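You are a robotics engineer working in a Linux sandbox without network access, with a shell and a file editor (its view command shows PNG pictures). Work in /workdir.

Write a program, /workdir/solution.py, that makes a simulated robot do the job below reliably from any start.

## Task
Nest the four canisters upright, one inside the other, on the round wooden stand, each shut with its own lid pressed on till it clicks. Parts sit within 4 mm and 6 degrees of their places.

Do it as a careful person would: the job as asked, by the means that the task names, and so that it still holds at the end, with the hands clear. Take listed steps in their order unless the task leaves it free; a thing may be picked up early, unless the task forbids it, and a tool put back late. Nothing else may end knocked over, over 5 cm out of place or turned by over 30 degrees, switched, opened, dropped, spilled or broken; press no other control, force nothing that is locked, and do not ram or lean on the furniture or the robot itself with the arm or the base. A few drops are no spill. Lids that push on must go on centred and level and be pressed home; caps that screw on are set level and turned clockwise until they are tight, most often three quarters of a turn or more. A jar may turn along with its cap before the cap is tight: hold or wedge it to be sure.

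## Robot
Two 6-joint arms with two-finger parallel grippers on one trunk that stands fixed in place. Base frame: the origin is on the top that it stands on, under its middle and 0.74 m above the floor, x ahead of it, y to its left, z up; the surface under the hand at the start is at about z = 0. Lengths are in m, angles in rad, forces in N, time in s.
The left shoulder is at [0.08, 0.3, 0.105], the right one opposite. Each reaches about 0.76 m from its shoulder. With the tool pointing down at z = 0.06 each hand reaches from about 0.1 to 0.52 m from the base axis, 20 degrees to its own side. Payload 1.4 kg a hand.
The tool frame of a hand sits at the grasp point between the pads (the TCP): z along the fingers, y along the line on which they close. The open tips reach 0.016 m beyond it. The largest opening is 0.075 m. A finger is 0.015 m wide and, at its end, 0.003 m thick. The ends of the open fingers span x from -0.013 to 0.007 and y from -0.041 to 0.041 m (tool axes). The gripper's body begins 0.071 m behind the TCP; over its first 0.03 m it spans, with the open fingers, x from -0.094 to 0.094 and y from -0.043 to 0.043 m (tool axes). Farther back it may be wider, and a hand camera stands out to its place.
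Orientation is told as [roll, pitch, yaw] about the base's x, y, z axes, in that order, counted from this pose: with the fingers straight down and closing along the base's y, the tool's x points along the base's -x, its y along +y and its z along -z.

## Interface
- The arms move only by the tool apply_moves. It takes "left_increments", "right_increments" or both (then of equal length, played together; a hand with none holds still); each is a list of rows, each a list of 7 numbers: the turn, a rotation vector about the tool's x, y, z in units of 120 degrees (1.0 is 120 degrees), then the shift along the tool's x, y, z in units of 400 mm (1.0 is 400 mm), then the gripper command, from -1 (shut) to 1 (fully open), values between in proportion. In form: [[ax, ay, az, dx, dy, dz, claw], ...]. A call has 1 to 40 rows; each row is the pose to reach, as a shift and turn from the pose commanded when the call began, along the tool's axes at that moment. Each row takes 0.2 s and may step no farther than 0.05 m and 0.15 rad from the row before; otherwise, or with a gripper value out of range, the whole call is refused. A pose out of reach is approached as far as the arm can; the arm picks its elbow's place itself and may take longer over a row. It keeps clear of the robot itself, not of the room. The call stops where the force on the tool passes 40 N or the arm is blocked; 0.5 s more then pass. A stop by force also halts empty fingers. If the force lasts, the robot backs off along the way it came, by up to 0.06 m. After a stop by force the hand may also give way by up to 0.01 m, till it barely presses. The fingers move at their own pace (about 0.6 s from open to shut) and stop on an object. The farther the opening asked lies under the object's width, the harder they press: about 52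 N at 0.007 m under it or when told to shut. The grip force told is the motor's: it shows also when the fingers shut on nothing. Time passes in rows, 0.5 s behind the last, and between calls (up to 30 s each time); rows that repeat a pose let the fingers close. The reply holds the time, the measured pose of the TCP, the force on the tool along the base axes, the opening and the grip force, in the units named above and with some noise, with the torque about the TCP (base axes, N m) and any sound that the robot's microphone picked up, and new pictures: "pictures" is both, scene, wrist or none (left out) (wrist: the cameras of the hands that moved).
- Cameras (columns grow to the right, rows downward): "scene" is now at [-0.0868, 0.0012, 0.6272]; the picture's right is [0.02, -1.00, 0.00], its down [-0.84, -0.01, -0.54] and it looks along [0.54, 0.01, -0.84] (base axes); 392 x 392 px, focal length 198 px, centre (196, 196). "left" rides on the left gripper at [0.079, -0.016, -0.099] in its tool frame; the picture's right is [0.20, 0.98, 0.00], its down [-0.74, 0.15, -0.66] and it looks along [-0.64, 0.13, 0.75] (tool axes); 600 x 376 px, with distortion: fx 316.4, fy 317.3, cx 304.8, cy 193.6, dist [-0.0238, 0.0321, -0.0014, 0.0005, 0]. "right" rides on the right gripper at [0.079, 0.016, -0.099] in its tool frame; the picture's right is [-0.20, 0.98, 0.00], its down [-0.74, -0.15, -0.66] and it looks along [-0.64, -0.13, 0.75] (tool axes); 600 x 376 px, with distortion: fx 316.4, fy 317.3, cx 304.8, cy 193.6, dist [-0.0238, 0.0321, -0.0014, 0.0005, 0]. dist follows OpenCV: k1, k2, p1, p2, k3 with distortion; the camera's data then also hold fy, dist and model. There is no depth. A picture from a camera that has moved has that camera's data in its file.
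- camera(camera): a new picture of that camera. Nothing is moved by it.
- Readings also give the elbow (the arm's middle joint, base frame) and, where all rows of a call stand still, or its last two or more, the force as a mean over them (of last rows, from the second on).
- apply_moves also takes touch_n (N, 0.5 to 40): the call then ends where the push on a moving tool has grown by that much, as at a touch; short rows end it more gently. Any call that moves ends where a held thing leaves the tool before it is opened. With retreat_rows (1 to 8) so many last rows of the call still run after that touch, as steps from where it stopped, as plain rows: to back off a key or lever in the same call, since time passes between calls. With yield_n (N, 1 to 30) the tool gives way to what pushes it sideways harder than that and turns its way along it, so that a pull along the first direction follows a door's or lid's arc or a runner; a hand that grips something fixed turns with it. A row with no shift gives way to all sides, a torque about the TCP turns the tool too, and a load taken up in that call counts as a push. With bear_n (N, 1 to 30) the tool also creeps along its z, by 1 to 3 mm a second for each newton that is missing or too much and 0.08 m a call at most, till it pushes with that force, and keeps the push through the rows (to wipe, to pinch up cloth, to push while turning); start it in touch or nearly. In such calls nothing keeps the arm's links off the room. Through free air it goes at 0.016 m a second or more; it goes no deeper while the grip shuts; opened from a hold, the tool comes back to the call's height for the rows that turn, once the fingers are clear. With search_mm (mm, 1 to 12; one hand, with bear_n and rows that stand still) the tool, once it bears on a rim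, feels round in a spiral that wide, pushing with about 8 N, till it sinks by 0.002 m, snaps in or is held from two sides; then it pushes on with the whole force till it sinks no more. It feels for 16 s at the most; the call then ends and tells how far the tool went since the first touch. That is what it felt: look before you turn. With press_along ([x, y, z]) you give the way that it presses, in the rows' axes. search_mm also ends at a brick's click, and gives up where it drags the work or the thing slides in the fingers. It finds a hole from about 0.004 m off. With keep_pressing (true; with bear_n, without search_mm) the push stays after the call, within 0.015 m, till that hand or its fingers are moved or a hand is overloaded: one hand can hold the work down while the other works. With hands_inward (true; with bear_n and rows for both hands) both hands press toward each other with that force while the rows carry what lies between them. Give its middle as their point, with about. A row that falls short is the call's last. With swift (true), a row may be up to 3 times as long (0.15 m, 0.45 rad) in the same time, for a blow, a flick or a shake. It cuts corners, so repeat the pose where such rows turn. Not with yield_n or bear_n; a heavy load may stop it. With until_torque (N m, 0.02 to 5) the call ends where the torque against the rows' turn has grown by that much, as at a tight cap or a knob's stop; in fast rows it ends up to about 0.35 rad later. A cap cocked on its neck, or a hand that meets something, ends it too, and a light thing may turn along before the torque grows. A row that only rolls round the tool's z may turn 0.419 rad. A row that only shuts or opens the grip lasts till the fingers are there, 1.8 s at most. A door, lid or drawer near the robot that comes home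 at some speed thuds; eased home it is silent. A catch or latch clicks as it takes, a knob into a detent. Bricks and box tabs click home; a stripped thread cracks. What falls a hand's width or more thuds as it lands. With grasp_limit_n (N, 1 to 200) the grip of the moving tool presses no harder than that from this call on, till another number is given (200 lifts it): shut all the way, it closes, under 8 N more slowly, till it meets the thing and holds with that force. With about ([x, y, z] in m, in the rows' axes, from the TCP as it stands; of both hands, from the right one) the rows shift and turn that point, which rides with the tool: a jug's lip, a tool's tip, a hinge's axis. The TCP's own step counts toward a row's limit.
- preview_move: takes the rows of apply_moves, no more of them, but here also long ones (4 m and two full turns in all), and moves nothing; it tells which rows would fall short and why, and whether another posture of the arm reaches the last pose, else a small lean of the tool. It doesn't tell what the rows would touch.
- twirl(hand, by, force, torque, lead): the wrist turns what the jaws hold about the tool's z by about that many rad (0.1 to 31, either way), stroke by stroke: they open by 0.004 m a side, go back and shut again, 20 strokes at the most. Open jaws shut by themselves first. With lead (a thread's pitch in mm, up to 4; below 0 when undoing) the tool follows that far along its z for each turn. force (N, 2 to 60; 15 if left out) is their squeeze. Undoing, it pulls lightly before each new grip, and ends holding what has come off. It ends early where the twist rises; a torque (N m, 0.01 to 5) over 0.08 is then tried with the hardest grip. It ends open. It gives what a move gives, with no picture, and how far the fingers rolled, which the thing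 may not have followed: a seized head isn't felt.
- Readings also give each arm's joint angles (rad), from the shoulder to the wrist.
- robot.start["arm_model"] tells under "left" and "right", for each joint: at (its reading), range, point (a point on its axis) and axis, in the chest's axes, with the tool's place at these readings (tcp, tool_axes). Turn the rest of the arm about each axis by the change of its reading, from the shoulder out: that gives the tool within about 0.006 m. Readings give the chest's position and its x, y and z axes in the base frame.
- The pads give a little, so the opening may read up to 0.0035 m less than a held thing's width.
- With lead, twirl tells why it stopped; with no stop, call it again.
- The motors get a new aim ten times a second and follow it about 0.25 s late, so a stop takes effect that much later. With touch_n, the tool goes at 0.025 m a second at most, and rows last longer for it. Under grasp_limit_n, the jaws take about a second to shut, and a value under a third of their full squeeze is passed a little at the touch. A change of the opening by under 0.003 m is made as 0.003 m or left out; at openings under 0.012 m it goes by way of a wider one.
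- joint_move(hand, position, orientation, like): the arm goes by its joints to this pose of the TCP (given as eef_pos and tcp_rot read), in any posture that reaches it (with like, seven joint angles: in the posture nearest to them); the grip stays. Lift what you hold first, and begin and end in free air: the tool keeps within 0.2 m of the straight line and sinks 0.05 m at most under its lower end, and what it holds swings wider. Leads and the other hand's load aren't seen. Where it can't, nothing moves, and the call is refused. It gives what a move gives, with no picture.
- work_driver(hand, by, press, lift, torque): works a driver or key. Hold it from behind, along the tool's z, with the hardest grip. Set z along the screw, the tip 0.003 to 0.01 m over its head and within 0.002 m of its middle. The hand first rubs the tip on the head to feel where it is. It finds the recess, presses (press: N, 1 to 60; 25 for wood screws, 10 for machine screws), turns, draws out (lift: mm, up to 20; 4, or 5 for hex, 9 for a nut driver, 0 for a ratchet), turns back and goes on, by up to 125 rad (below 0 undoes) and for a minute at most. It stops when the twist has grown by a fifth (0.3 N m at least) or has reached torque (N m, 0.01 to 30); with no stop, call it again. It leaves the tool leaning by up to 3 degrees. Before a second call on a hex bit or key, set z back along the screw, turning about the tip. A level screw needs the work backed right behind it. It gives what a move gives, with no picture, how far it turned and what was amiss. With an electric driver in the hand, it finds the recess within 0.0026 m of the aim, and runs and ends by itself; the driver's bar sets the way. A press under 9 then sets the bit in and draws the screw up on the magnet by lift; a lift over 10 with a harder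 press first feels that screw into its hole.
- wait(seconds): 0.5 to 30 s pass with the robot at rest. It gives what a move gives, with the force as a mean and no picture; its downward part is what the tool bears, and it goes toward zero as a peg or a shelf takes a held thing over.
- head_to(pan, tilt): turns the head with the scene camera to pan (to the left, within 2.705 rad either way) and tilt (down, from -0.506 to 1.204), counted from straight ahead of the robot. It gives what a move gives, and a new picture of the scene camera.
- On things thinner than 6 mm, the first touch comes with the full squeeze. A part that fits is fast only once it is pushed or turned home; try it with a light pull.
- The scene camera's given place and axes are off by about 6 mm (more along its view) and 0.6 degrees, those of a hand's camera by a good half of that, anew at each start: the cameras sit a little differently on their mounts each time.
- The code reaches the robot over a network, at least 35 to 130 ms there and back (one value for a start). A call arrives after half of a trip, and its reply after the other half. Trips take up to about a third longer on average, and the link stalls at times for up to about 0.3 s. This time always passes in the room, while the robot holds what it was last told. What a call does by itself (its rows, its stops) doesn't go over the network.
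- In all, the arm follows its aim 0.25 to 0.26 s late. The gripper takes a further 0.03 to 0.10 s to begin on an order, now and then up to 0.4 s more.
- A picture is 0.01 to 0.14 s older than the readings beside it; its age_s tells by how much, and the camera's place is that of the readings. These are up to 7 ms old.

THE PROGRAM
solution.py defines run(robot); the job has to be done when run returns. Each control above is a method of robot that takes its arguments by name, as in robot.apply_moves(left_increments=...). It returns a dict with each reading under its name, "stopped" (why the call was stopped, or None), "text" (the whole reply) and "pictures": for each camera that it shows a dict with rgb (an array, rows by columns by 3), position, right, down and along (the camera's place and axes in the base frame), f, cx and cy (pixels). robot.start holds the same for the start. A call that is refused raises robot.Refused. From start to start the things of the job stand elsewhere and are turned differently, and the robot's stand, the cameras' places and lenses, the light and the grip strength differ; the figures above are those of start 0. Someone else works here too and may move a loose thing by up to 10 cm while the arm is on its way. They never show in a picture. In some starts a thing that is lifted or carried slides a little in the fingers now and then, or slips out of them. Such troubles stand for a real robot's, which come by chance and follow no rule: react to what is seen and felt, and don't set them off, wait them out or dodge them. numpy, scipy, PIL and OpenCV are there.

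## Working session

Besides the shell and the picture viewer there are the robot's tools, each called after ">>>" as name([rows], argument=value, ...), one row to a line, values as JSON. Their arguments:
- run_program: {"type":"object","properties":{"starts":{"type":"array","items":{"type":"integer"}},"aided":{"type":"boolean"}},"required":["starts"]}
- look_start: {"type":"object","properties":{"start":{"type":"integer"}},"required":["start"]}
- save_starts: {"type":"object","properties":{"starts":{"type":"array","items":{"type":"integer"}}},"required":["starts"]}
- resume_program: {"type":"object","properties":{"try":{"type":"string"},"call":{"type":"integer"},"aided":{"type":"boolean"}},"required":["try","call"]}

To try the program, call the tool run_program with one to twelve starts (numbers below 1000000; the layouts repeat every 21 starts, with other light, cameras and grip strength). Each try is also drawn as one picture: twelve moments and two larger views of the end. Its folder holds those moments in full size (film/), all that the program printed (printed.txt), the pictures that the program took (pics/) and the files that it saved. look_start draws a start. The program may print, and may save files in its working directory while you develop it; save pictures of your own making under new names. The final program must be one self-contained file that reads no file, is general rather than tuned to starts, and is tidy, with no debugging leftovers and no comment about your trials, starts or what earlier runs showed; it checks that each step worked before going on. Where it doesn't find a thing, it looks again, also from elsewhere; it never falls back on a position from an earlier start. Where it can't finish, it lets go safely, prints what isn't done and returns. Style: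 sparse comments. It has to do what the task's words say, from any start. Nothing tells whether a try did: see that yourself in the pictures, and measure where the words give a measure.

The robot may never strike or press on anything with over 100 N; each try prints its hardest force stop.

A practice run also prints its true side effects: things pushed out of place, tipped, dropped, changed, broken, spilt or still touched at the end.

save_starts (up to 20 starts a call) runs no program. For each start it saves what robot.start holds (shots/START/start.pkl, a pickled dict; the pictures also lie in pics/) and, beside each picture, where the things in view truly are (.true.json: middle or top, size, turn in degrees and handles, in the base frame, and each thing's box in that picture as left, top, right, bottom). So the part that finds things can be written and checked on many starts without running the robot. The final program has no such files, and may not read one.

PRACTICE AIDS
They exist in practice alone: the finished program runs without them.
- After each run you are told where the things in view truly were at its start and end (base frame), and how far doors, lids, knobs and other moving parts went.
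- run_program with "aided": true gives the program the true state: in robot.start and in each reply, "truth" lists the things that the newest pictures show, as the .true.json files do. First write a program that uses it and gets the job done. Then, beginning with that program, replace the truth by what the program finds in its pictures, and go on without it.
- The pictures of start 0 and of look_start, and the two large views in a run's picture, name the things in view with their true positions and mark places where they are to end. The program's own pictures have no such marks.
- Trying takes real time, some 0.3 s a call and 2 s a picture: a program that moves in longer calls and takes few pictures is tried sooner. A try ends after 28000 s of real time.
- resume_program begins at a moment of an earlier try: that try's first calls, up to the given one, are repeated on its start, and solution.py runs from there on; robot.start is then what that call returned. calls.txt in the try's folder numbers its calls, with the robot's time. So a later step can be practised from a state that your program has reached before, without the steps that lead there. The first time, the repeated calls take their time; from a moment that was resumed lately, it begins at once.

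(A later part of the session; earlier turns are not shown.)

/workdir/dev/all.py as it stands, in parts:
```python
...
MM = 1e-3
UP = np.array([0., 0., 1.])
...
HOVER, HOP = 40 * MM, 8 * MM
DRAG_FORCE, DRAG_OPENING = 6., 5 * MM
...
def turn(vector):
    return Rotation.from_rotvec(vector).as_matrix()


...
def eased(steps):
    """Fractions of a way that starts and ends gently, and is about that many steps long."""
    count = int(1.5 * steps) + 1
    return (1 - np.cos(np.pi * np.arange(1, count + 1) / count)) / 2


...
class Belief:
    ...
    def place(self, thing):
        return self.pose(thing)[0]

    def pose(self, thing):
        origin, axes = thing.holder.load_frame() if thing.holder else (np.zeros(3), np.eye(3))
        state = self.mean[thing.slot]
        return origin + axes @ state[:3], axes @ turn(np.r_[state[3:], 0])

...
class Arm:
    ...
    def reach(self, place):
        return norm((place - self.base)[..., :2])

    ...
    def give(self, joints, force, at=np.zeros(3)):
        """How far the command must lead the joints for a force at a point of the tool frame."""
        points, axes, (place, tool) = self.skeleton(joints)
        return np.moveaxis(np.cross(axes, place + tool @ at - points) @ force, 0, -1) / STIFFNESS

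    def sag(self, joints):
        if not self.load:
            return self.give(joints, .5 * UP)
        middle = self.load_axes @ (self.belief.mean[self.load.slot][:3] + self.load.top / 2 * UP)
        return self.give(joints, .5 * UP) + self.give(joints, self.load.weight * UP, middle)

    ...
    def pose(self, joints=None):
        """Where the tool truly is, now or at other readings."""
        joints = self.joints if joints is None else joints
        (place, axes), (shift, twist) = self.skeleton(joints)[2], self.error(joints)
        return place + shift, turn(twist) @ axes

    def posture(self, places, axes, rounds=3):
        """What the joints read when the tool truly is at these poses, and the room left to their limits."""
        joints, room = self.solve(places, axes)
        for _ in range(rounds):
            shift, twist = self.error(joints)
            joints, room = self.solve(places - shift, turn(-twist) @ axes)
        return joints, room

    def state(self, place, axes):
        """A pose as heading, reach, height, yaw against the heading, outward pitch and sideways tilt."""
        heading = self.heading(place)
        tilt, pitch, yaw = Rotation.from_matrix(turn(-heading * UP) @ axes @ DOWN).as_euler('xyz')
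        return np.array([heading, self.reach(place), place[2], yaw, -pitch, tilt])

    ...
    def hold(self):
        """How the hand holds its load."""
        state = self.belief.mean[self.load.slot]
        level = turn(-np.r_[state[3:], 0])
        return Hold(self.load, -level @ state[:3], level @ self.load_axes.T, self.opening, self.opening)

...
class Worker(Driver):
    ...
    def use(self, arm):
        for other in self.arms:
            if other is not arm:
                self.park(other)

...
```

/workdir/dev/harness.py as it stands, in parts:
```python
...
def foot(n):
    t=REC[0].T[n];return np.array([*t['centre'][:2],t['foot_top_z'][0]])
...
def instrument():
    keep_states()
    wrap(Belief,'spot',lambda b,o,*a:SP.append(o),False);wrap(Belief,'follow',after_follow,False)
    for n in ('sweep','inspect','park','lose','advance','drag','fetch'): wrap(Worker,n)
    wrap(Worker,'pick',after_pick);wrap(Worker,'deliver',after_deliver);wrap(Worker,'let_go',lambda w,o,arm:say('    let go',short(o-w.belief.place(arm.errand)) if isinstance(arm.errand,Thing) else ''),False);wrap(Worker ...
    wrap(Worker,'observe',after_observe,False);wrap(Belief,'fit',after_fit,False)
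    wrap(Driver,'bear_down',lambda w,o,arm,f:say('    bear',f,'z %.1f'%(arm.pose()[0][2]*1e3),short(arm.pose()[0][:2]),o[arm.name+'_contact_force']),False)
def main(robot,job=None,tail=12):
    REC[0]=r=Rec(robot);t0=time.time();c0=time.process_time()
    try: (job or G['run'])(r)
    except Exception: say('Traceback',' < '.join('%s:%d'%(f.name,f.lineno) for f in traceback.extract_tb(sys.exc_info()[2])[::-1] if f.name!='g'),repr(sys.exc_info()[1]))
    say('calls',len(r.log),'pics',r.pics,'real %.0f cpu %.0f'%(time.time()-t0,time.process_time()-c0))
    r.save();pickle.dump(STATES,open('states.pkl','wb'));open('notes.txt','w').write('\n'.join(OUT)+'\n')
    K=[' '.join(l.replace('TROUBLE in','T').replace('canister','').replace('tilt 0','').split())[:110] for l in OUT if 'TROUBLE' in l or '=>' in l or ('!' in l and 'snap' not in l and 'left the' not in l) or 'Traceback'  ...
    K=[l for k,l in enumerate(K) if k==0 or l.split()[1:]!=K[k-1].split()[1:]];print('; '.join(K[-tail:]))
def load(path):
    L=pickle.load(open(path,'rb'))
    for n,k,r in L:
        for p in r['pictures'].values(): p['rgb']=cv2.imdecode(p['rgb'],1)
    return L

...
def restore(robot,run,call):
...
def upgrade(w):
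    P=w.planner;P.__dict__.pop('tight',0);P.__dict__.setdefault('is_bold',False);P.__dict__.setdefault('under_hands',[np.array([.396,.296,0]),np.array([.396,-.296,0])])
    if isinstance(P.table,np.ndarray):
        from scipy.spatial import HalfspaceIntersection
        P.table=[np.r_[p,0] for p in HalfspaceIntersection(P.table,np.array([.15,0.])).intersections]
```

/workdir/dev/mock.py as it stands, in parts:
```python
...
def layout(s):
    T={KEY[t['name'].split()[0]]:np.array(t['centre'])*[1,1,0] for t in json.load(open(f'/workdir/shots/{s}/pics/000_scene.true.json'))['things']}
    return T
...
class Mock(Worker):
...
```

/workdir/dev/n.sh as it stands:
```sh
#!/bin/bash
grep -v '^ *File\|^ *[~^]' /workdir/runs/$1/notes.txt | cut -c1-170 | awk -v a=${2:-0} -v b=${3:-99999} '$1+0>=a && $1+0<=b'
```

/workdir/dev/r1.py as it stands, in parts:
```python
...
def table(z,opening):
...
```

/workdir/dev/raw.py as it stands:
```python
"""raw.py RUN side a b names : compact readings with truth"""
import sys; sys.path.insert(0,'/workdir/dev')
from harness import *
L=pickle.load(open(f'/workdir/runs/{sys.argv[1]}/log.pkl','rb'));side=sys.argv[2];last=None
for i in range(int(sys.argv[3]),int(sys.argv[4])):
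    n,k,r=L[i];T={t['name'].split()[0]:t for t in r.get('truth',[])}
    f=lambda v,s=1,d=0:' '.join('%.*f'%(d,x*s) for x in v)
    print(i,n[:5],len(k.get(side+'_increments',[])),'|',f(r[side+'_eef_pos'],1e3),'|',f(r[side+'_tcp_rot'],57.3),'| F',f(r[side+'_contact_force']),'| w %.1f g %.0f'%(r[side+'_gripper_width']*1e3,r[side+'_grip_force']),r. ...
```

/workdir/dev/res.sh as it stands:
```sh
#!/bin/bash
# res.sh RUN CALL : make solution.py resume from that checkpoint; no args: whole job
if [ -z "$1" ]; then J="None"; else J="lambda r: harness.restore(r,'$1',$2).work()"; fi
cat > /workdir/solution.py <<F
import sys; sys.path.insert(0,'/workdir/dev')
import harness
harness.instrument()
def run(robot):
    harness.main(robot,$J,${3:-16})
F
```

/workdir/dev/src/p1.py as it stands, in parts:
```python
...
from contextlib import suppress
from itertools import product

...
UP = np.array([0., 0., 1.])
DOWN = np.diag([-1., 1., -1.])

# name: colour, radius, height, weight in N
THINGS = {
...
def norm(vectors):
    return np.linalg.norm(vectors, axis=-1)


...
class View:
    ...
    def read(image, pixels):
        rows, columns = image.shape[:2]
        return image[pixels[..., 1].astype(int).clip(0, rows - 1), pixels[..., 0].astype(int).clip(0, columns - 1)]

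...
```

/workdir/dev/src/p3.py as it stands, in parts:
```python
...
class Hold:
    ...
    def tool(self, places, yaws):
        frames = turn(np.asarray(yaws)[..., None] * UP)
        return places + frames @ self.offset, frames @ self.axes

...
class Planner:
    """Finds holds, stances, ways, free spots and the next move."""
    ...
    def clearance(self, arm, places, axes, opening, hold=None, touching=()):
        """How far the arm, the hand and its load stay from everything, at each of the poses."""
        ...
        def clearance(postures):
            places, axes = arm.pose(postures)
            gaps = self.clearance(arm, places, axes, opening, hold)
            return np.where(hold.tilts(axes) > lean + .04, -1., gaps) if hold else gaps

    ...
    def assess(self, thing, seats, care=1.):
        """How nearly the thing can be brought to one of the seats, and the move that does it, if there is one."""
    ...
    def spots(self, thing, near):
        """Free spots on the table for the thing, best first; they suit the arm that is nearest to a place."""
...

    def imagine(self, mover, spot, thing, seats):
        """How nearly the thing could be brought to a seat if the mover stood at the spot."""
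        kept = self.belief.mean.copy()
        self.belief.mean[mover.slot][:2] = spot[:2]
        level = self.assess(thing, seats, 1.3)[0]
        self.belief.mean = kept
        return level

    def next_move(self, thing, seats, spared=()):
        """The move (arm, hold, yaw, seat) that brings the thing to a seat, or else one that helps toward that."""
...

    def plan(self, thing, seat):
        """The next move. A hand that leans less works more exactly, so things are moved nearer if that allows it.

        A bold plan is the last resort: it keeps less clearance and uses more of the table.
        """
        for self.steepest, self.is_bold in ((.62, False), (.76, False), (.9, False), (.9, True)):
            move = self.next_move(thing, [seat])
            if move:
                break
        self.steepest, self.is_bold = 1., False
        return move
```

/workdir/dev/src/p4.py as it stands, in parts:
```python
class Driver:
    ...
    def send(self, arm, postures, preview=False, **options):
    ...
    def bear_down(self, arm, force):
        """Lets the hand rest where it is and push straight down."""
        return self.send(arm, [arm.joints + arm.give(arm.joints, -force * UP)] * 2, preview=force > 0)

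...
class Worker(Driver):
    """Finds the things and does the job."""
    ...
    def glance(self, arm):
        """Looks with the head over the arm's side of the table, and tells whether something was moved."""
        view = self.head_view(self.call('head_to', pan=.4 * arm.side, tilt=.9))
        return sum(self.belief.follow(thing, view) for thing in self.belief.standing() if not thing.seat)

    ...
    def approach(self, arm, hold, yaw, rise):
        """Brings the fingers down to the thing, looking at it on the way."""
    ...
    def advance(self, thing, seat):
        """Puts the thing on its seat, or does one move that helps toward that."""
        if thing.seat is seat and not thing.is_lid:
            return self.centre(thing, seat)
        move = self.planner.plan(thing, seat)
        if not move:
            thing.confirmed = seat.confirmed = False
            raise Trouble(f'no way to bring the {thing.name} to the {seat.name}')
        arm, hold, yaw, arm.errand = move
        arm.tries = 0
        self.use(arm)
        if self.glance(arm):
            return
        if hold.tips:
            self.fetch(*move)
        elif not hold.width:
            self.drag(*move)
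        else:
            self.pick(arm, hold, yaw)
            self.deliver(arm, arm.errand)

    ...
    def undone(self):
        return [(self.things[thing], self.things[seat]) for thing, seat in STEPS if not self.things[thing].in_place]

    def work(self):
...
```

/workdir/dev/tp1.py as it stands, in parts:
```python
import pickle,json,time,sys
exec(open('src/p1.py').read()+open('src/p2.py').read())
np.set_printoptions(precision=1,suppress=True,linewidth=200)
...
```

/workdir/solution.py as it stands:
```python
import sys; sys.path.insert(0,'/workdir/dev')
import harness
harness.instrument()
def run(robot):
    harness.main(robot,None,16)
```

```bash
cd /workdir/dev; cat > t1.py <<'E'
from harness import *
np.set_printoptions(precision=3,suppress=True,linewidth=200)
w=Worker.__new__(Worker);w.__dict__.update(pickle.load(open('/tmp/stuck1027.pkl','rb')));upgrade(w)
P=w.planner;B=w.belief;thing,seat=w.undone()[0]
f=Planner.route
def g(s,arm,a,b,o,hold=None,**k):
    r=f(s,arm,a,b,o,hold,**k);print('route',arm.name,bool(hold),arm.state(*arm.pose(a)),arm.state(*arm.pose(b)),s.clearance(arm,*arm.pose(np.array([a,b])),o,hold),bool(r));return r
Planner.route=g
print(B.place(thing));print(P.assess(thing,[np.array([.38,.02,0])]))
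E
python t1.py
```

```text
[0.171 0.194 0.   ]
route left True [-0.765  0.152  0.071  0.704  0.05  -0.   ] [-0.719  0.424  0.071  0.     0.05  -0.   ] [0.029 0.045] True
route left False [ 1.65  0.22  0.21  0.    0.25 -0.  ] [-0.765  0.152  0.071  0.704  0.05  -0.   ] [0.028 0.022] True
(5, (<nest.Arm object at 0x7f3ec8562e40>, <nest.Hold object at 0x7f3ec85630e0>, np.float64(-0.06073371162341079), array([0.38, 0.02, 0.  ])))
```

```bash
cd /workdir/dev; cat > t1.py <<'E'
from harness import *
np.set_printoptions(precision=2,suppress=True,linewidth=200)
w=Worker.__new__(Worker);w.__dict__.update(pickle.load(open('/tmp/stuck1027.pkl','rb')));upgrade(w)
P=w.planner;B=w.belief;thing,seat=w.undone()[0];thing.confirmed=seat.confirmed=True
f=Planner.next_move
def g(s,t,seats,spared=()):
    print(' '*len(spared),'next',t.name,[x.name if isinstance(x,Thing) else x[:2].round(2).tolist() for x in seats],s.assess(t,seats)[0]);return f(s,t,seats,spared)
Planner.next_move=g
P.steepest=.9;print(P.next_move(thing,[seat]))
for m,near in ((thing,B.place(seat)),(seat,B.place(thing))):
    print(m.name,[(s[:2].round(2).tolist(),P.imagine(m,s,thing,[seat])) for s in P.spots(m,near)])
E
python t1.py | cut -c1-330
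```

```text
 next small lid ['coffee canister'] 1.5
  next small lid [[0.18, -0.58], [0.26, -0.58], [0.44, -0.36]] 1.5
None
small lid [([0.18, -0.58], 5), ([0.26, -0.58], 5), ([0.44, -0.36], 5), ([0.22, -0.64], 5), ([0.38, 0.02], 5), ([0.3, -0.64], 5), ([0.34, 0.08], 5), ([0.26, 0.14], 5), ([0.2, 0.1], 1.0), ([0.5, -0.4], 5), ([0.38, -0.32], 1.0), ([0.42, 0.08], 5), ([0.42, -0.04], 5), ([0.34, 0.16], 5)]
coffee canister [([0.36, 0.04], 5), ([0.4, 0.1], 5), ([0.32, 0.1], 5), ([0.36, 0.16], 5), ([0.44, 0.18], 5), ([0.4, 0.24], 5), ([0.36, 0.3], 5), ([0.32, 0.22], 5), ([0.48, 0.12], 5), ([0.42, 0.0], 5), ([0.24, 0.1], 5), ([0.28, 0.16], 5), ([0.12, 0.06], 5), ([0.44, -0.08], 5)]
```

```bash
cd /workdir/dev; cp -r src src_047; python - <<'E'
def sub(f,a,b):
    s=open(f).read();assert s.count(a)==1,(f,a,s.count(a));open(f,'w').write(s.replace(a,b))
s=open('src/p3.py').read()
a=s.index('    def imagine(');b=s.index('    def plan(')
s=s[:a]+'''    def imagine(self, spots, thing, seats):
        """How nearly the thing could be brought to a seat if some things stood at other spots."""
        kept = self.belief.mean.copy()
        for mover, spot in spots.items():
            self.belief.mean[mover.slot][:3] = spot
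        level = self.assess(thing, seats, 1.3)[0]
        self.belief.mean = kept
        return level

    def next_move(self, thing, seats, spared=()):
        """The move (arm, hold, yaw, seat) that brings the thing to a seat, or else one that helps toward that."""
        level, move = self.assess(thing, seats)
        if move or len(spared) > 2:
            return move
        ends = [self.belief.place(thing), self.goal(thing, seats[0])[0]]
        standing = self.belief.standing(*spared)
        bases = [other.seat for other in standing]
        loose = [other for other in standing if not (other.is_stand or other in bases)]
        parties = [other for other in loose if other is thing or (other is seats[0] and not other.seat)]
        others = sorted((other for other in loose if other not in parties and not other.seat),
                        key=lambda other: norm(ends - self.belief.place(other)).min() - other.width - other.top)
        best = level, None
        for mover, *later in [[each] for each in parties + others] + list(permutations(others, 2)) * self.is_bold:
            cleared = dict.fromkeys(later, NOWHERE)
            if mover not in parties:
                gained = self.imagine({**cleared, mover: NOWHERE}, thing, seats)
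                if gained <= best[0] or (later and gained <= self.imagine(cleared, thing, seats)):
                    continue
            spots = self.spots(mover, ends[mover is thing])
            levels = [self.imagine({**cleared, mover: spot}, thing, seats) for spot in spots]
            top = max(levels, default=0)
            if top > best[0]:
                move = self.next_move(mover, [spot for spot, each in zip(spots, levels) if each == top],
                                      (*spared, thing))
                best = (top, move) if move else best
            if best[0] >= (4 if later else 5):
                break
        return best[1]

    def rescue(self, thing, seat):
        """A move that brings a far thing nearer before the thing bars the way to it; None if none is needed."""
        goal = self.goal(thing, seat)[0]
        for other in self.belief.standing(thing, seat):
            spots = self.spots(other, goal)
            is_far = min(arm.reach(self.belief.place(other)) for arm in self.arms) > .57
            if spots and is_far and self.imagine({thing: goal}, other, spots) < 5:
                return self.next_move(other, spots)
        return None

'''+s[b:]
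open('src/p3.py','w').write(s)
sub('src/p3.py','A bold plan is the last resort: it keeps less clearance and uses more of the table.','A bold plan is the last resort: it keeps less clearance, uses more of the table and clears two things away.')
sub('src/p4.py','move = self.planner.plan(thing, seat)','move = (seat.is_stand and self.planner.rescue(thing, seat)) or self.planner.plan(thing, seat)')
sub('src/p1.py','from itertools import product','from itertools import permutations, product')
sub('src/p1.py',"DOWN = np.diag([-1., 1., -1.])\n","DOWN = np.diag([-1., 1., -1.])\nNOWHERE = np.array([9., 9., 0.])\n")
sub('why.py','P.imagine(m,s,thing,[seat])','P.imagine({m:s},thing,[seat])')
E
awk 'length>120' src/*.py; ./mk.sh 1013 1027 5 14; python - <<'E'
from harness import *
import time
for run,c in (('047_start98',182),('043_start74',47)):
    w=Worker.__new__(Worker);d,T=pickle.load(open(f'/workdir/runs/{run}/ck_{c}.pkl','rb'));w.__dict__.update(d);upgrade(w)
    t=time.time();m=w.planner.plan(*w.undone()[0]);print(m and (m[0].name,m[1].thing.name,m[1].pitch,m[3].round(2).tolist()),time.time()-t,flush=True)
E
```

```text
5 OK    r:tea/0.05>(0.32,0.00) l:tin/0.20 l:tea/0.20 r:sma/0.46>(0.34,0.02) l:sma/0.05 l:cof/0.33 r:med/0.20 l:DRAG lar/0.70>(0.57,0.05) r:flo/0.20 r:sug/0.60 l:lar/0.60>(0.28,0.02) r:lar/0.33 19s
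14 OK    r:tea/0.74>(0.18,0.04) l:tin/0.05 r:tea/0.05 r:sug/0.05>(0.16,0.06) r:DRAG sma/1.05>(0.72,-0.34) r:DRAG sma/0.70>(0.63,-0.37) r:sma/0.60 l:cof/0.33 r:med/0.46 r:flo/0.20 r:sug/0.60 r:lar/0.33 26s
1013 OK    r:tea/0.05>(0.30,0.06) l:tin/0.20 l:tea/0.20 r:sma/0.33>(0.30,0.06) l:sma/0.05 l:cof/0.33 r:med/0.20 l:DRAG lar/0.70>(0.57,0.06) r:flo/0.33 r:sug/0.60 l:lar/0.60 15s
1027 OK    l:tea/0.05>(0.36,0.00) r:tin/0.05 r:tea/0.33 l:sma/0.05>(0.38,0.02) r:sma/0.20 r:sug/0.46>(0.46,-0.34) r:cof/0.33 r:med/0.20 r:flo/0.86>(0.24,0.04) r:flo/0.20 r:sug/0.46 r:lar/0.20 28s
('right', 'flour canister', np.float64(0.33000000000000024), [0.4, -0.48, 0.0]) 40.7176399230957
('right', 'flour canister', np.float64(0.6000000000000001), [0.54, -0.04, 0.0]) 153.73900771141052
```

```bash
cd /workdir/dev; cat > t2.py <<'E'
from mock import *
T=layout(14);T['flour canister']=np.array([.5,-.41,0]);w=Mock(14,T);t0=time.time()
try: w.work()
except (Trouble,SystemError) as e: w.notes.append('TROUBLE '+str(e))
print('OK ' if not w.undone() else 'FAIL','BOLD'*len(BOLD),' '.join(w.notes),'%.0fs'%(time.time()-t0))
E
OMP_NUM_THREADS=1 timeout 560 python t2.py; ./res.sh; rm /tmp/mk/out.txt; export OMP_NUM_THREADS=1 OPENBLAS_NUM_THREADS=1; (for s in $(seq 1050 1133); do timeout 1500 nice -n 19 python mock.py $s >> /tmp/mk/out.txt 2>&1 || echo "$s TIMEOUT" >> /tmp/mk/out.txt; done) > /dev/null 2>&1 &
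```

```text
OK  BOLD r:tea/0.74>(0.18,0.04) l:tin/0.05 r:tea/0.05 r:flo/0.33>(0.16,0.08) r:sug/0.05>(0.36,-0.38) r:DRAG sma/1.05>(0.72,-0.45) r:DRAG sma/0.70>(0.60,-0.42) r:sma/0.46 r:cof/0.33 r:med/0.46 r:flo/0.20 r:sug/0.60 r:lar/0.33 56s
```

>>> run_program(starts=[105,106,107,108,109,110,111,112,113,114,115,117], aided=true)

```text
start 105: the program ran to its end; ended at 822 s after 404 calls; force stops 0; side effects: none; picture: runs/048_start105/film.png
truly, at the start (base frame, m): wooden stand middle [0.465, -0.042, 0.011], turned 91.0 degrees; flour canister middle [0.174, -0.15, 0.062], turned -10.0 degrees; sugar canister middle [0.195, 0.091, 0.048], turned -82.0 degrees; coffee canister middle [0.243, 0.283, 0.035], turned 107.0 degrees; tea canister middle [0.487, -0.395, 0.021], turned -108.0 degrees; large canister lid middle [0.485, 0.16, 0.014], turned 0.0 degrees; medium canister lid middle [0.537, -0.239, 0.014], turned -77.0 degrees; small canister lid middle [0.607, -0.439, 0.014], turned 12.0 degrees; tiny canister lid middle [0.458, 0.323, 0.014], turned 73.0 degrees
truly, at the end (base frame, m): wooden stand middle [0.465, -0.042, 0.011], turned 91.0 degrees; flour canister middle [0.467, -0.041, 0.072], turned -7.0 degrees; large canister lid middle [0.467, -0.041, 0.139], turned -71.0 degrees
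132 => tea [1. 0. 4.] nudges 0; 217 => coffee [0. 0. 4.] nudges 0; 284 => flour [ 2. 1. 10.] nudges 0; 313 => sugar [-1. 0. 4.] nudges 0; 378 => flour [ 2. 1. 10.] nudges 0; 380 calls 381 pics 103 real 647 cpu 50

start 106: the program ran to its end; ended at 1060 s after 490 calls; force stops 0; side effects: none; picture: runs/048_start106/film.png
truly, at the start (base frame, m): wooden stand middle [0.375, 0.25, 0.011], turned -90.0 degrees; flour canister middle [0.631, 0.381, 0.062], turned 173.0 degrees; sugar canister middle [0.55, -0.002, 0.048], turned -108.0 degrees; coffee canister middle [0.436, -0.195, 0.035], turned 82.0 degrees; tea canister middle [0.496, 0.644, 0.021], turned 105.0 degrees; large canister lid middle [0.332, 0.012, 0.014], turned 142.0 degrees; medium canister lid middle [0.402, 0.466, 0.014], turned -168.0 degrees; small canister lid middle [0.131, 0.531, 0.014], turned 36.0 degrees; tiny canister lid middle [0.259, -0.206, 0.014], turned -39.0 degrees
truly, at the end (base frame, m): wooden stand middle [0.375, 0.25, 0.011], turned -90.0 degrees; flour canister middle [0.375, 0.25, 0.072], turned 157.0 degrees; large canister lid middle [0.375, 0.25, 0.139], turned 179.0 degrees
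163 => tea [ 0. -1. 17.] nudges 1; 253 => coffee [1. 0. 4.] nudges 0; 362 => flour [-1. -1. 10.] nudges 0; 430 => sugar [-1. 0. 4.] nudges 1; 467 => flour [ 0. 0. 10.] nudges 0; 469 calls 470 pics 121 real 786 cpu 63

start 107: the program ran to its end; ended at 783 s after 388 calls; force stops 0; side effects: none; picture: runs/048_start107/film.png
truly, at the start (base frame, m): wooden stand middle [0.425, -0.15, 0.011], turned 90.0 degrees; flour canister middle [0.305, -0.407, 0.062], turned -107.0 degrees; sugar canister middle [0.21, -0.068, 0.048], turned 47.0 degrees; coffee canister middle [0.296, 0.178, 0.035], turned 39.0 degrees; tea canister middle [0.37, -0.591, 0.021], turned 175.0 degrees; large canister lid middle [0.608, 0.06, 0.014], turned 93.0 degrees; medium canister lid middle [0.563, -0.347, 0.014], turned -2.0 degrees; small canister lid middle [0.483, -0.485, 0.014], turned -179.0 degrees; tiny canister lid middle [0.507, 0.284, 0.014], turned -37.0 degrees
truly, at the end (base frame, m): wooden stand middle [0.425, -0.15, 0.011], turned 90.0 degrees; flour canister middle [0.425, -0.15, 0.072], turned -60.0 degrees; large canister lid middle [0.425, -0.15, 0.139], turned 33.0 degrees
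132 => tea [-1. -1. 4.] nudges 0; 205 => coffee [1. 0. 4.] nudges 0; 271 => flour [ 0. 0. 10.] nudges 0; 297 => sugar [0. 0. 4.] nudges 0; 363 => flour [ 0. 0. 10.] nudges 0; 365 calls 366 pics 97 real 608 cpu 46

start 108: the program ran to its end; ended at 809 s after 410 calls; force stops 0; side effects: none; picture: runs/048_start108/film.png
truly, at the start (base frame, m): wooden stand middle [0.38, 0.248, 0.011], turned -90.0 degrees; flour canister middle [0.474, 0.466, 0.062], turned -89.0 degrees; sugar canister middle [0.618, 0.17, 0.048], turned -83.0 degrees; coffee canister middle [0.44, 0.011, 0.035], turned -105.0 degrees; tea canister middle [0.369, 0.613, 0.021], turned 52.0 degrees; large canister lid middle [0.26, 0.028, 0.014], turned -174.0 degrees; medium canister lid middle [0.286, 0.435, 0.014], turned -180.0 degrees; small canister lid middle [0.214, 0.598, 0.014], turned -42.0 degrees; tiny canister lid middle [0.414, -0.218, 0.014], turned 108.0 degrees
truly, at the end (base frame, m): wooden stand middle [0.38, 0.248, 0.011], turned -90.0 degrees; flour canister middle [0.38, 0.249, 0.072], turned -119.0 degrees; large canister lid middle [0.38, 0.249, 0.139], turned -130.0 degrees
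158 => tea [0. 0. 4.] nudges 1; 245 => coffee [1. 1. 4.] nudges 0; 305 => flour [ 0. 0. 10.] nudges 0; 348 => sugar [-2. 1. 4.] nudges 1; 386 => flour [ 0. 1. 10.] nudges 0; 387 calls 388 pics 103 real 649 cpu 51

start 109: the program ran to its end; ended at 925 s after 455 calls; force stops 0; side effects: none; picture: runs/048_start109/film.png
truly, at the start (base frame, m): wooden stand middle [0.404, -0.162, 0.011], turned 134.0 degrees; flour canister middle [0.333, -0.405, 0.062], turned -139.0 degrees; sugar canister middle [0.165, -0.104, 0.048], turned 115.0 degrees; coffee canister middle [0.087, 0.084, 0.035], turned 65.0 degrees; tea canister middle [0.666, -0.404, 0.021], turned 33.0 degrees; large canister lid middle [0.309, 0.038, 0.014], turned 46.0 degrees; medium canister lid middle [0.597, -0.053, 0.014], turned 20.0 degrees; small canister lid middle [0.696, -0.263, 0.014], turned -96.0 degrees; tiny canister lid middle [0.285, 0.221, 0.014], turned -2.0 degrees
truly, at the end (base frame, m): wooden stand middle [0.404, -0.162, 0.011], turned 134.0 degrees; flour canister middle [0.406, -0.161, 0.072], turned 123.0 degrees; sugar canister middle [0.404, -0.162, 0.062], turned 95.0 degrees; large canister lid middle [0.406, -0.161, 0.139], turned 14.0 degrees; small canister lid middle [0.405, -0.163, 0.093], turned 13.0 degrees
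76 => MOVED medium lid 0.83/-0.59 err 7; 144 => tea [-1. 1. 4.] nudges 0; 239 => coffee [ 1. -1. 4.] nudges 0; 312 T deliver the flour slipped out; 347 => flour [ 2. 1. 10.] nudges 0; 391 => sugar [-2. -1. 4.] nudges 1; 429 => flour [ 2. 1. 10.] nudges 0; 431 calls 432 pics 117 real 696 cpu 50

start 110: the program ran to its end; ended at 1093 s after 521 calls; force stops 0; side effects: none; picture: runs/048_start110/film.png
truly, at the start (base frame, m): wooden stand middle [0.459, -0.156, 0.011], turned 0.0 degrees; flour canister middle [0.314, -0.404, 0.062], turned -62.0 degrees; sugar canister middle [0.166, -0.075, 0.048], turned -144.0 degrees; coffee canister middle [0.389, 0.183, 0.035], turned 80.0 degrees; tea canister middle [0.396, -0.593, 0.021], turned 80.0 degrees; large canister lid middle [0.678, 0.001, 0.014], turned -76.0 degrees; medium canister lid middle [0.505, -0.335, 0.014], turned 0.0 degrees; small canister lid middle [0.559, -0.484, 0.014], turned -180.0 degrees; tiny canister lid middle [0.523, 0.171, 0.014], turned 23.0 degrees
truly, at the end (base frame, m): wooden stand middle [0.459, -0.156, 0.011], turned 0.0 degrees; flour canister middle [0.461, -0.155, 0.072], turned -42.0 degrees; large canister lid middle [0.461, -0.155, 0.139], turned -137.0 degrees
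58 T grasp the tea is not where it was; 203 => tea [0. 1. 4.] nudges 0; 296 => coffee [ 0. -1. 4.] nudges 0; 383 => flour [ 2. 0. 10.] nudges 0; 429 => sugar [-2. 0. 4.] nudges 1; 495 => flour [ 2. 1. 10.] nudges 0; 497 calls 498 pics 136 real 773 cpu 63

start 111: the program ran to its end; ended at 712 s after 354 calls; force stops 0; side effects: none; picture: runs/048_start111/film.png
truly, at the start (base frame, m): wooden stand middle [0.375, -0.2, 0.011], turned 90.0 degrees; flour canister middle [0.279, -0.415, 0.062], turned 7.0 degrees; sugar canister middle [0.162, -0.113, 0.048], turned 99.0 degrees; coffee canister middle [0.288, 0.109, 0.035], turned 146.0 degrees; tea canister middle [0.305, -0.642, 0.021], turned 61.0 degrees; large canister lid middle [0.458, 0.003, 0.014], turned 1.0 degrees; medium canister lid middle [0.458, -0.393, 0.014], turned 6.0 degrees; small canister lid middle [0.517, -0.552, 0.014], turned 21.0 degrees; tiny canister lid middle [0.463, 0.183, 0.014], turned -123.0 degrees
truly, at the end (base frame, m): wooden stand middle [0.375, -0.2, 0.011], turned 90.0 degrees; flour canister middle [0.376, -0.199, 0.072], turned 51.0 degrees; sugar canister middle [0.376, -0.2, 0.062], turned 96.0 degrees; large canister lid middle [0.376, -0.199, 0.139], turned -17.0 degrees; medium canister lid middle [0.376, -0.2, 0.116], turned 96.0 degrees; small canister lid middle [0.376, -0.2, 0.093], turned 76.0 degrees
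133 => tea [0. 0. 4.] nudges 0; 206 => coffee [-1. 0. 4.] nudges 0; 267 => flour [ 1. 0. 10.] nudges 0; 293 => sugar [0. 0. 4.] nudges 0; 332 => flour [ 1. 1. 10.] nudges 0; 333 calls 334 pics 91 real 561 cpu 40

start 112: the program ran to its end; ended at 938 s after 475 calls; force stops 0; side effects: none; picture: runs/048_start112/film.png
truly, at the start (base frame, m): wooden stand middle [0.425, -0.25, 0.011], turned 90.0 degrees; flour canister middle [0.218, -0.404, 0.062], turned 102.0 degrees; sugar canister middle [0.242, -0.145, 0.048], turned 88.0 degrees; coffee canister middle [0.364, 0.207, 0.035], turned 118.0 degrees; tea canister middle [0.305, -0.649, 0.021], turned -40.0 degrees; large canister lid middle [0.449, -0.003, 0.014], turned -5.0 degrees; medium canister lid middle [0.541, -0.441, 0.014], turned 9.0 degrees; small canister lid middle [0.582, -0.613, 0.014], turned 137.0 degrees; tiny canister lid middle [0.545, 0.163, 0.014], turned -14.0 degrees
truly, at the end (base frame, m): wooden stand middle [0.425, -0.25, 0.011], turned 90.0 degrees; flour canister middle [0.426, -0.251, 0.072], turned 173.0 degrees; large canister lid middle [0.426, -0.251, 0.139], turned -31.0 degrees
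137 => tea [0. 0. 4.] nudges 0; 253 => coffee [ 0. -1. 4.] nudges 1; 296 T grasp the flour is not where it was; 368 => flour [ 1. -1. 10.] nudges 0; 415 => sugar [1. 2. 4.] nudges 1; 452 => flour [ 1. -1. 10.] nudges 0; 453 calls 454 pics 128 real 713 cpu 53

start 113: the program ran to its end; ended at 789 s after 379 calls; force stops 0; side effects: none; picture: runs/048_start113/film.png
truly, at the start (base frame, m): wooden stand middle [0.372, 0.251, 0.011], turned -89.0 degrees; flour canister middle [0.477, 0.477, 0.062], turned -105.0 degrees; sugar canister middle [0.575, 0.194, 0.048], turned 17.0 degrees; coffee canister middle [0.542, -0.091, 0.035], turned -105.0 degrees; tea canister middle [0.434, 0.633, 0.021], turned -96.0 degrees; large canister lid middle [0.247, 0.03, 0.014], turned -166.0 degrees; medium canister lid middle [0.295, 0.435, 0.014], turned 180.0 degrees; small canister lid middle [0.296, 0.606, 0.014], turned -171.0 degrees; tiny canister lid middle [0.183, -0.145, 0.014], turned 69.0 degrees
truly, at the end (base frame, m): wooden stand middle [0.372, 0.251, 0.011], turned -89.0 degrees; flour canister middle [0.373, 0.251, 0.072], turned -133.0 degrees; large canister lid middle [0.373, 0.251, 0.139], turned -119.0 degrees
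135 => tea [0. 0. 4.] nudges 0; 224 => coffee [ 1. -1. 4.] nudges 0; 289 => flour [ 1. -1. 10.] nudges 0; 317 => sugar [-1. 1. 4.] nudges 0; 355 => flour [ 1. 0. 10.] nudges 0; 356 calls 357 pics 97 real 620 cpu 49

start 114: the program ran to its end; ended at 809 s after 422 calls; force stops 0; side effects: none; picture: runs/048_start114/film.png
truly, at the start (base frame, m): wooden stand middle [0.331, -0.2, 0.011], turned -91.0 degrees; flour canister middle [0.572, -0.116, 0.062], turned -165.0 degrees; sugar canister middle [0.48, -0.382, 0.048], turned -90.0 degrees; coffee canister middle [0.375, -0.605, 0.035], turned -19.0 degrees; tea canister middle [0.566, 0.056, 0.021], turned -115.0 degrees; large canister lid middle [0.281, -0.424, 0.014], turned 178.0 degrees; medium canister lid middle [0.328, 0.008, 0.014], turned 177.0 degrees; small canister lid middle [0.514, 0.183, 0.014], turned 60.0 degrees; tiny canister lid middle [0.232, -0.601, 0.014], turned 121.0 degrees
truly, at the end (base frame, m): wooden stand middle [0.331, -0.2, 0.011], turned -91.0 degrees; flour canister middle [0.33, -0.201, 0.072], turned -158.0 degrees; coffee canister middle [0.33, -0.201, 0.052], turned 46.0 degrees; large canister lid middle [0.33, -0.201, 0.139], turned -132.0 degrees; medium canister lid middle [0.33, -0.2, 0.116], turned 148.0 degrees; small canister lid middle [0.33, -0.201, 0.093], turned -38.0 degrees
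158 => tea [-1. 1. 4.] nudges 1; 268 => coffee [-1. 0. 4.] nudges 1; 305 => MOVED flour 0.81/0.12 err 9; 334 => flour [-1. 0. 10.] nudges 0; 361 => sugar [0. 1. 4.] nudges 0; 397 => flour [-1. -1. 10.] nudges 0; 399 calls 400 pics 105 real 625 cpu 50

start 115: the program ran to its end; ended at 1177 s after 456 calls; force stops 0; side effects: none; picture: runs/048_start115/film.png
truly, at the start (base frame, m): wooden stand middle [0.425, -0.25, 0.011], turned 90.0 degrees; flour canister middle [0.203, -0.42, 0.062], turned -9.0 degrees; sugar canister middle [0.242, -0.125, 0.048], turned 91.0 degrees; coffee canister middle [0.341, 0.131, 0.035], turned -128.0 degrees; tea canister middle [0.29, -0.576, 0.021], turned -149.0 degrees; large canister lid middle [0.559, -0.025, 0.014], turned 22.0 degrees; medium canister lid middle [0.551, -0.439, 0.014], turned -4.0 degrees; small canister lid middle [0.656, -0.59, 0.014], turned 8.0 degrees; tiny canister lid middle [0.49, 0.209, 0.014], turned -16.0 degrees
truly, at the end (base frame, m): wooden stand middle [0.425, -0.25, 0.011], turned 90.0 degrees; flour canister middle [0.203, -0.42, 0.062], turned -9.0 degrees; sugar canister middle [0.242, -0.125, 0.048], turned 91.0 degrees; coffee canister middle [0.341, 0.131, 0.035], turned -128.0 degrees; large canister lid middle [0.559, -0.025, 0.014], turned 22.0 degrees; medium canister lid middle [0.551, -0.439, 0.014], turned -4.0 degrees; small canister lid middle [0.501, -0.537, 0.014], turned 136.0 degrees; tiny canister lid middle [0.341, 0.131, 0.052], turned -42.0 degrees
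Not done: the small lid is not known to sit right on or in the coffee canister.
Not done: the coffee canister is not known to sit right on or in the sugar canister.
Not done: the medium lid is not known to sit right on or in the sugar canister.
Not done: the flour canister is not known to sit right on or in the stand.
Not done: the sugar canister is not known to sit right on or in the flour canister.
Not done: the large lid is not known to sit right on or in the flour canister.
Last trouble: the small lid is not where it was
136 => tea [0. 0. 4.] nudges 0; 177 T grasp the hand does not get there; 197 T grasp the small lid does not show; 240 T grasp the grip on the small lid failed; 246 T grasp the small lid is not where it was; 269 T grasp the hand does not get there; 287 T grasp the small lid does not show; 308 T grasp the hand does not get there; 326 T grasp the grip on the small lid failed; 367 T grasp the small lid does not show; 378 T grasp the small lid is not where it was; 433 T grasp the hand does not get there; 438 T grasp the small lid is not where it was; 449 calls 450 pics 118 real 1626 cpu 854

start 117: the program ran to its end; ended at 818 s after 419 calls; force stops 0; side effects: none; picture: runs/048_start117/film.png
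truly, at the start (base frame, m): wooden stand middle [0.281, -0.272, 0.011], turned 180.0 degrees; flour canister middle [0.567, -0.092, 0.062], turned -121.0 degrees; sugar canister middle [0.582, -0.431, 0.048], turned 53.0 degrees; coffee canister middle [0.481, -0.617, 0.035], turned -100.0 degrees; tea canister middle [0.448, 0.109, 0.021], turned -139.0 degrees; large canister lid middle [0.223, -0.534, 0.014], turned -159.0 degrees; medium canister lid middle [0.155, -0.055, 0.014], turned -26.0 degrees; small canister lid middle [0.185, 0.135, 0.014], turned 54.0 degrees; tiny canister lid middle [0.173, -0.746, 0.014], turned -122.0 degrees
truly, at the end (base frame, m): wooden stand middle [0.281, -0.272, 0.011], turned 180.0 degrees; flour canister middle [0.279, -0.271, 0.072], turned -160.0 degrees; large canister lid middle [0.279, -0.271, 0.139], turned -94.0 degrees
51 T grasp the tiny lid is not where it was; 169 => tea [-1. -1. 4.] nudges 0; 260 => coffee [0. 0. 4.] nudges 0; 327 => flour [-3. 0. 10.] nudges 0; 354 => sugar [2. 0. 4.] nudges 0; 394 => flour [-2. 1. 10.] nudges 0; 396 calls 397 pics 118 real 656 cpu 50
```

```bash
cd /workdir/dev; ./n.sh 048_start115 136 250 | grep -v 'park\|stays' | cut -c1-150; grep -c OK /tmp/mk/out.txt; grep -v ' OK ' /tmp/mk/out.txt | cut -c1-400
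```

```text
136     check tea true [0. 0. 4.] tilt 0 believed [0.3 0.4 4. ]
136     see tea+73/88/0.8 cof+63/90/1.2 lar+57/92/0.8
136     => tea [0. 0. 4.] tilt 0 nudges 0
136 advance small lid coffee
139 drag right small lid p0.80 y0 -0.460 [ 533.2 -574.3    0. ]
143     see sma+60/79/1.1
147     see sma+58/68/0.6
150     bear 6.0 z 23.6 [ 613.9 -574.3] [3.2, -1.5, 5.7]
152     bear 0.0 z 15.5 [ 496.8 -551.5] [-1.2, 1.7, 0.2]
153     bear 0.0 z 15.8 [ 497.1 -551.2] [0.2, 0.8, -0.3]
155 inspect small lid
158     see med+69/91/1.9 sma+39/48/32.5
158 advance small lid coffee
159 pick right small lid p0.60 y-0 -0.481
162     see sma?30/56/9.4
167     see med+61/84/1.0 sma?33/48/5.1
177    TROUBLE in grasp the hand does not get there
178 advance small lid coffee
179 pick right small lid p0.60 y-0 -0.481
182     see sma?38/64/11.7
187     see med+61/84/1.2 sma?30/64/13.2
197    TROUBLE in grasp the small lid does not show
198 inspect small lid
200     see med+54/64/1.8 sma+45/60/8.9
200 advance small lid coffee
201 pick right small lid p0.60 y-0 -0.493
204     see sma?33/35/1.9
209     see med+45/56/0.8 sma?29/68/9.8
219    TROUBLE in grasp the small lid does not show
220 inspect small lid
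223     see med+57/76/1.3 sma+45/64/7.7
223 advance small lid coffee
224 pick right small lid p0.46 y-0 -0.496
227     see sma+35/38/1.8
230     see med+46/63/1.4 sma?33/42/6.2
240    TROUBLE in grasp the grip on the small lid failed
242 advance small lid coffee
243 pick right small lid p0.46 y-0 -0.496
246     MISS small lid 29/28/6.4 off by 5
246     see sma-29/28/6.4
246    TROUBLE in grasp the small lid is not where it was
246 inspect small lid
248     see med+69/91/1.1 sma?32/55/4.0
250     see med+70/91/0.8 sma?30/48/3.7
83
1104 FAIL   r:tin/0.60 r:cof/0.60>(0.34,0.02) l:tea/0.20 l:sma/0.20 r:sug/0.60>(0.32,0.16) l:cof/0.33 l:med/0.05 r:flo/0.60 TROUBLE STUCK no way to bring the sugar canister to the flour canister 18s
```

```bash
cd /workdir/dev; python raw.py 048_start115 right 158 198 small | cut -c1-130; cat pics.py
```

```text
158 apply 1 | 541 -460 130 | 0 -25 -19 | F 2 -0 1 | w 5.3 g 0   sma(567 -554 0 t180)
159 head_ 0 | 541 -460 130 | 0 -25 -19 | F 1 -1 1 | w 5.3 g 0   sma(567 -554 0 t180)
160 apply 1 | 541 -460 130 | 0 -25 -18 | F -0 0 0 | w 45.2 g 0   sma(567 -554 0 t180)
161 apply 24 | 566 -558 91 | 1 -39 -27 | F 3 -1 1 | w 45.2 g 0   sma(567 -554 0 t180)
162 apply 1 | 566 -559 91 | 1 -39 -27 | F -0 0 1 | w 45.2 g 0   sma(567 -554 0 t180)
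163 apply 8 | 566 -560 57 | 1 -39 -27 | F 0 -0 2 | w 45.2 g 0   sma(567 -554 0 t180)
164 apply 6 | 564 -561 52 | 0 -38 -28 | F -0 -0 1 | w 45.2 g 0   sma(567 -554 0 t180)
165 apply 5 | 563 -561 47 | 0 -38 -28 | F 0 -0 0 | w 45.2 g 0   sma(567 -554 0 t180)
166 apply 2 | 563 -561 45 | 0 -38 -28 | F -2 1 1 | w 45.2 g 0   sma(567 -554 0 t180)
167 apply 1 | 563 -561 45 | 0 -38 -28 | F -2 1 2 | w 45.2 g 0   sma(567 -554 0 t180)
168 apply 3 | 564 -563 45 | 0 -39 -28 | F 1 1 2 | w 45.2 g 0   sma(568 -554 0 t180)
169 apply 6 | 564 -563 45 | 0 -38 -28 | F -2 1 2 | w 45.2 g 0   sma(568 -554 0 t180)
170 apply 6 | 564 -564 44 | 0 -38 -28 | F -0 0 4 | w 45.2 g 0   sma(569 -555 0 t180)
171 apply 6 | 566 -564 44 | 0 -39 -28 | F 2 -1 5 | w 45.2 g 0   sma(570 -555 0 t180)
172 apply 6 | 566 -564 44 | 0 -39 -28 | F 2 -1 3 | w 45.2 g 0   sma(570 -555 0 t180)
173 apply 6 | 566 -564 44 | 0 -39 -28 | F 3 -1 6 | w 45.2 g 0   sma(570 -555 0 t180)
174 apply 6 | 565 -563 44 | 0 -38 -28 | F 0 -0 4 | w 45.2 g 0   sma(569 -555 0 t180)
175 apply 6 | 565 -563 44 | 0 -38 -28 | F 1 0 6 | w 45.2 g 0   sma(569 -555 0 t180)
176 apply 6 | 565 -563 44 | 0 -38 -28 | F 3 -2 5 | w 45.2 g 0   sma(569 -555 0 t180)
177 apply 6 | 564 -562 44 | 0 -38 -27 | F -1 0 4 | w 45.2 g 0   sma(568 -555 0 t180)
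178 apply 7 | 554 -557 61 | 0 -34 -27 | F -1 1 0 | w 45.2 g 0   sma(564 -553 0 t180)
179 head_ 0 | 554 -557 60 | -0 -34 -27 | F -1 2 0 | w 45.2 g 0   sma(564 -553 0 t180)
180 apply 1 | 554 -557 60 | -0 -34 -27 | F -1 0 -1 | w 45.2 g 0   sma(564 -553 0 t180)
181 apply 3 | 563 -561 75 | 0 -37 -27 | F 7 -3 0 | w 45.2 g 0   sma(564 -553 0 t180)
182 apply 1 | 563 -561 75 | 0 -37 -27 | F 3 -2 -0 | w 45.2 g 0   sma(564 -553 0 t180)
183 apply 6 | 565 -563 46 | 0 -38 -28 | F 1 -0 1 | w 45.2 g 0   sma(564 -553 0 t180)
184 apply 6 | 566 -562 46 | 0 -38 -27 | F 7 -4 2 | w 45.2 g 0   sma(564 -553 0 t180)
185 apply 6 | 563 -560 46 | 0 -38 -27 | F 3 -2 0 | w 45.2 g 0   sma(562 -553 0 t180)
186 apply 2 | 563 -560 46 | 0 -38 -27 | F 4 -2 1 | w 45.2 g 0   sma(562 -553 0 t180)
187 apply 1 | 563 -560 46 | 0 -38 -27 | F 3 -1 1 | w 45.2 g 0   sma(562 -553 0 t180)
188 apply 3 | 566 -562 46 | 0 -39 -27 | F 4 -2 2 | w 45.2 g 0   sma(564 -554 -8 t172)
189 apply 6 | 564 -561 45 | 0 -38 -27 | F 1 -1 1 | w 45.2 g 0   sma(562 -553 0 t180)
190 apply 5 | 566 -562 45 | 0 -39 -27 | F 2 -1 3 | w 45.2 g 0   sma(563 -554 -6 t174)
191 apply 6 | 567 -562 45 | 0 -39 -27 | F 2 -2 3 | w 45.2 g 0   sma(564 -554 -9 t171)
192 apply 6 | 562 -561 45 | 0 -37 -27 | F 0 1 2 | w 45.2 g 0   sma(561 -552 0 t180)
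193 apply 6 | 565 -562 45 | 0 -38 -27 | F 4 -2 4 | w 45.2 g 0   sma(563 -554 -10 t170)
194 apply 6 | 569 -563 44 | 0 -39 -27 | F 4 -3 5 | w 45.2 g 0   sma(563 -554 -9 t171)
195 apply 6 | 565 -561 44 | 0 -38 -27 | F 2 -0 4 | w 45.2 g 0   sma(559 -552 -6 t175)
196 apply 6 | 567 -562 44 | 0 -39 -27 | F 2 -0 4 | w 45.2 g 0   sma(560 -552 -9 t171)
197 apply 6 | 564 -561 44 | 0 -38 -27 | F -0 0 4 | w 45.2 g 0   sma(558 -551 0 t180)
"""pics.py RUN x0,y0,x1,y1 scale cols idx... : crops of logged wrist pictures (idx = index in this run's log)"""
from harness import *
from plot import sheet
L=load(f'/workdir/runs/{sys.argv[1]}/log.pkl');x0,y0,x1,y1=map(int,sys.argv[2].split(','));s=float(sys.argv[3]);P=[]
base=int(os.environ.get('BASE',0))
for i in map(int,sys.argv[5:]):
    for c,p in L[i-base][2]['pictures'].items():
        im=cv2.resize(p['rgb'][y0:y1,x0:x1,::-1],None,fx=s,fy=s,interpolation=cv2.INTER_CUBIC).copy();cv2.putText(im,str(i),(4,14),0,.5,(0,0,255));P.append(im)
sheet(P,int(sys.argv[4]),'/workdir/dev/m0.png')
```

```bash
cd /workdir/dev; python raw.py 048_start115 right 143 158 small medium | cut -c1-150; python pics.py 048_start115 0,0,600,376 0.8 3 143 147 158 >/dev/null; ls ../runs/048_start115/ck_13*; grep -v preview ../runs/048_start115/calls.txt | sed -n '136p;147,158p'
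```

```text
143 apply 1 | 617 -579 65 | -49 -1 63 | F -4 1 0 | w 5.3 g 0   sma(656 -590 0 t0) med(551 -439 0 t0)
144 apply 5 | 620 -579 56 | -50 -1 64 | F -2 1 1 | w 5.3 g 0   sma(656 -590 0 t0) med(551 -439 0 t0)
145 apply 6 | 619 -578 51 | -50 -1 64 | F -1 0 2 | w 5.3 g 0   sma(656 -590 0 t0) med(551 -439 0 t0)
146 apply 5 | 618 -577 42 | -48 -0 64 | F -2 -0 2 | w 5.3 g 0   sma(656 -590 0 t0) med(551 -439 0 t0)
147 apply 1 | 618 -577 42 | -48 -0 64 | F -2 -0 1 | w 5.3 g 0   sma(656 -590 0 t0) med(551 -439 0 t0)
148 apply 3 | 620 -577 41 | -49 -1 64 | F 1 0 1 | w 5.3 g 0   sma(656 -590 0 t0) med(551 -439 0 t0)
149 apply 6 | 618 -577 38 | -49 -1 64 | F 2 -1 2 | w 5.3 g 0   sma(656 -590 0 t0) med(551 -439 0 t0)
150 apply 3 | 617 -576 35 | -48 -1 64 | F 3 -2 6 | w 4.9 g 0   sma(656 -590 0 t0) med(551 -439 0 t0)
151 apply 18 | 499 -555 24 | -47 -1 65 | F 5 -1 3 | w 4.9 g 0   sma(567 -554 0 t180) med(551 -439 0 t0)
152 apply 3 | 500 -554 26 | -47 -1 65 | F -1 2 0 | w 5.3 g 0   sma(567 -554 0 t180) med(551 -439 0 t0)
153 apply 2 | 500 -554 26 | -47 -1 65 | F 0 1 -0 | w 5.3 g 0   sma(567 -554 0 t180) med(551 -439 0 t0)
154 apply 6 | 498 -552 40 | -45 -1 65 | F 0 1 -2 | w 5.3 g 0   sma(567 -554 0 t180) med(551 -439 0 t0)
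155 apply 4 | 494 -550 42 | -44 -0 65 | F -3 1 -2 | w 5.3 g 0   sma(567 -554 0 t180) med(551 -439 0 t0)
156 apply 26 | 510 -547 111 | -39 -14 52 | F -4 2 -1 | w 5.3 g 0   sma(567 -554 0 t180) med(551 -439 0 t0)
157 apply 26 | 541 -461 130 | 0 -25 -19 | F 2 -0 1 | w 5.3 g 0   sma(567 -554 0 t180) med(551 -439 0 t0)
../runs/048_start115/ck_134.pkl
../runs/048_start115/ck_136.pkl
142 300.0 s apply_moves
153 331.5 s apply_moves
154 332.8 s apply_moves
155 334.6 s apply_moves
157 335.9 s apply_moves
158 340.1 s apply_moves
159 341.2 s apply_moves
160 342.2 s apply_moves
161 344.1 s apply_moves
162 345.5 s apply_moves
163 351.9 s apply_moves
164 357.7 s apply_moves
165 358.5 s apply_moves
```

View /workdir/dev/m0.png

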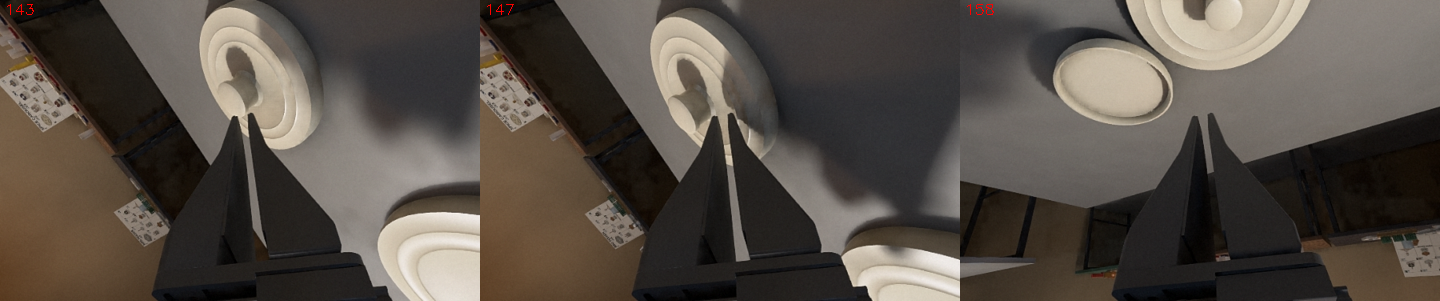

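```bash
cd /workdir/dev; cat > xdrag2.py <<'E'
from harness import *
import harness
def job(r,run,call,n=1,count=18):
    w=restore(r,run,call);move=w.planner.plan(*w.undone()[0]);arm,hold,yaw,spot=move;thing=hold.thing;w.use(arm);w.glance(arm)
    w.approach(arm,hold,yaw,HOVER/2)
    start,tip=w.belief.place(thing),arm.pose()[0];t0=foot(thing.name)
    w.bear_down(arm,DRAG_FORCE)
    path=start+eased(norm(spot-start)/(10*MM))[:,None]*(spot-start)
    postures=arm.posture(*hold.tool(path,np.full(len(path),yaw)))[0]
    push=DRAG_FORCE*(.5*(spot-start)/norm(spot-start)-UP)
    P=postures+arm.sag(postures)+arm.give(postures,push);F=turn(yaw*UP)
    print('pitch',hold.pitch,'dir',(spot-start)@F*1e3,'tip',(arm.pose()[0]-tip)@F*1e3)
    for i in range(0,count,n):
        rep=w.send(arm,P[i:i+n],pictures='wrist')
        print(i,'want',(path[min(i+n,len(path))-1]-start)@F*1e3,'tip',(arm.pose()[0]-tip)@F*1e3,'lid',(foot(thing.name)-t0)@F*1e3,r.T[thing.name]['tilt'],np.array(rep[arm.name+'_contact_force'])@F)
E
cat > ../solution.py <<'E'
import sys; sys.path.insert(0,'/workdir/dev')
import harness,xdrag2
harness.instrument()
def run(robot):
    harness.main(robot,lambda r:xdrag2.job(r,'048_start115',136,1,10),3)
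E
```

```text
(no output)
```

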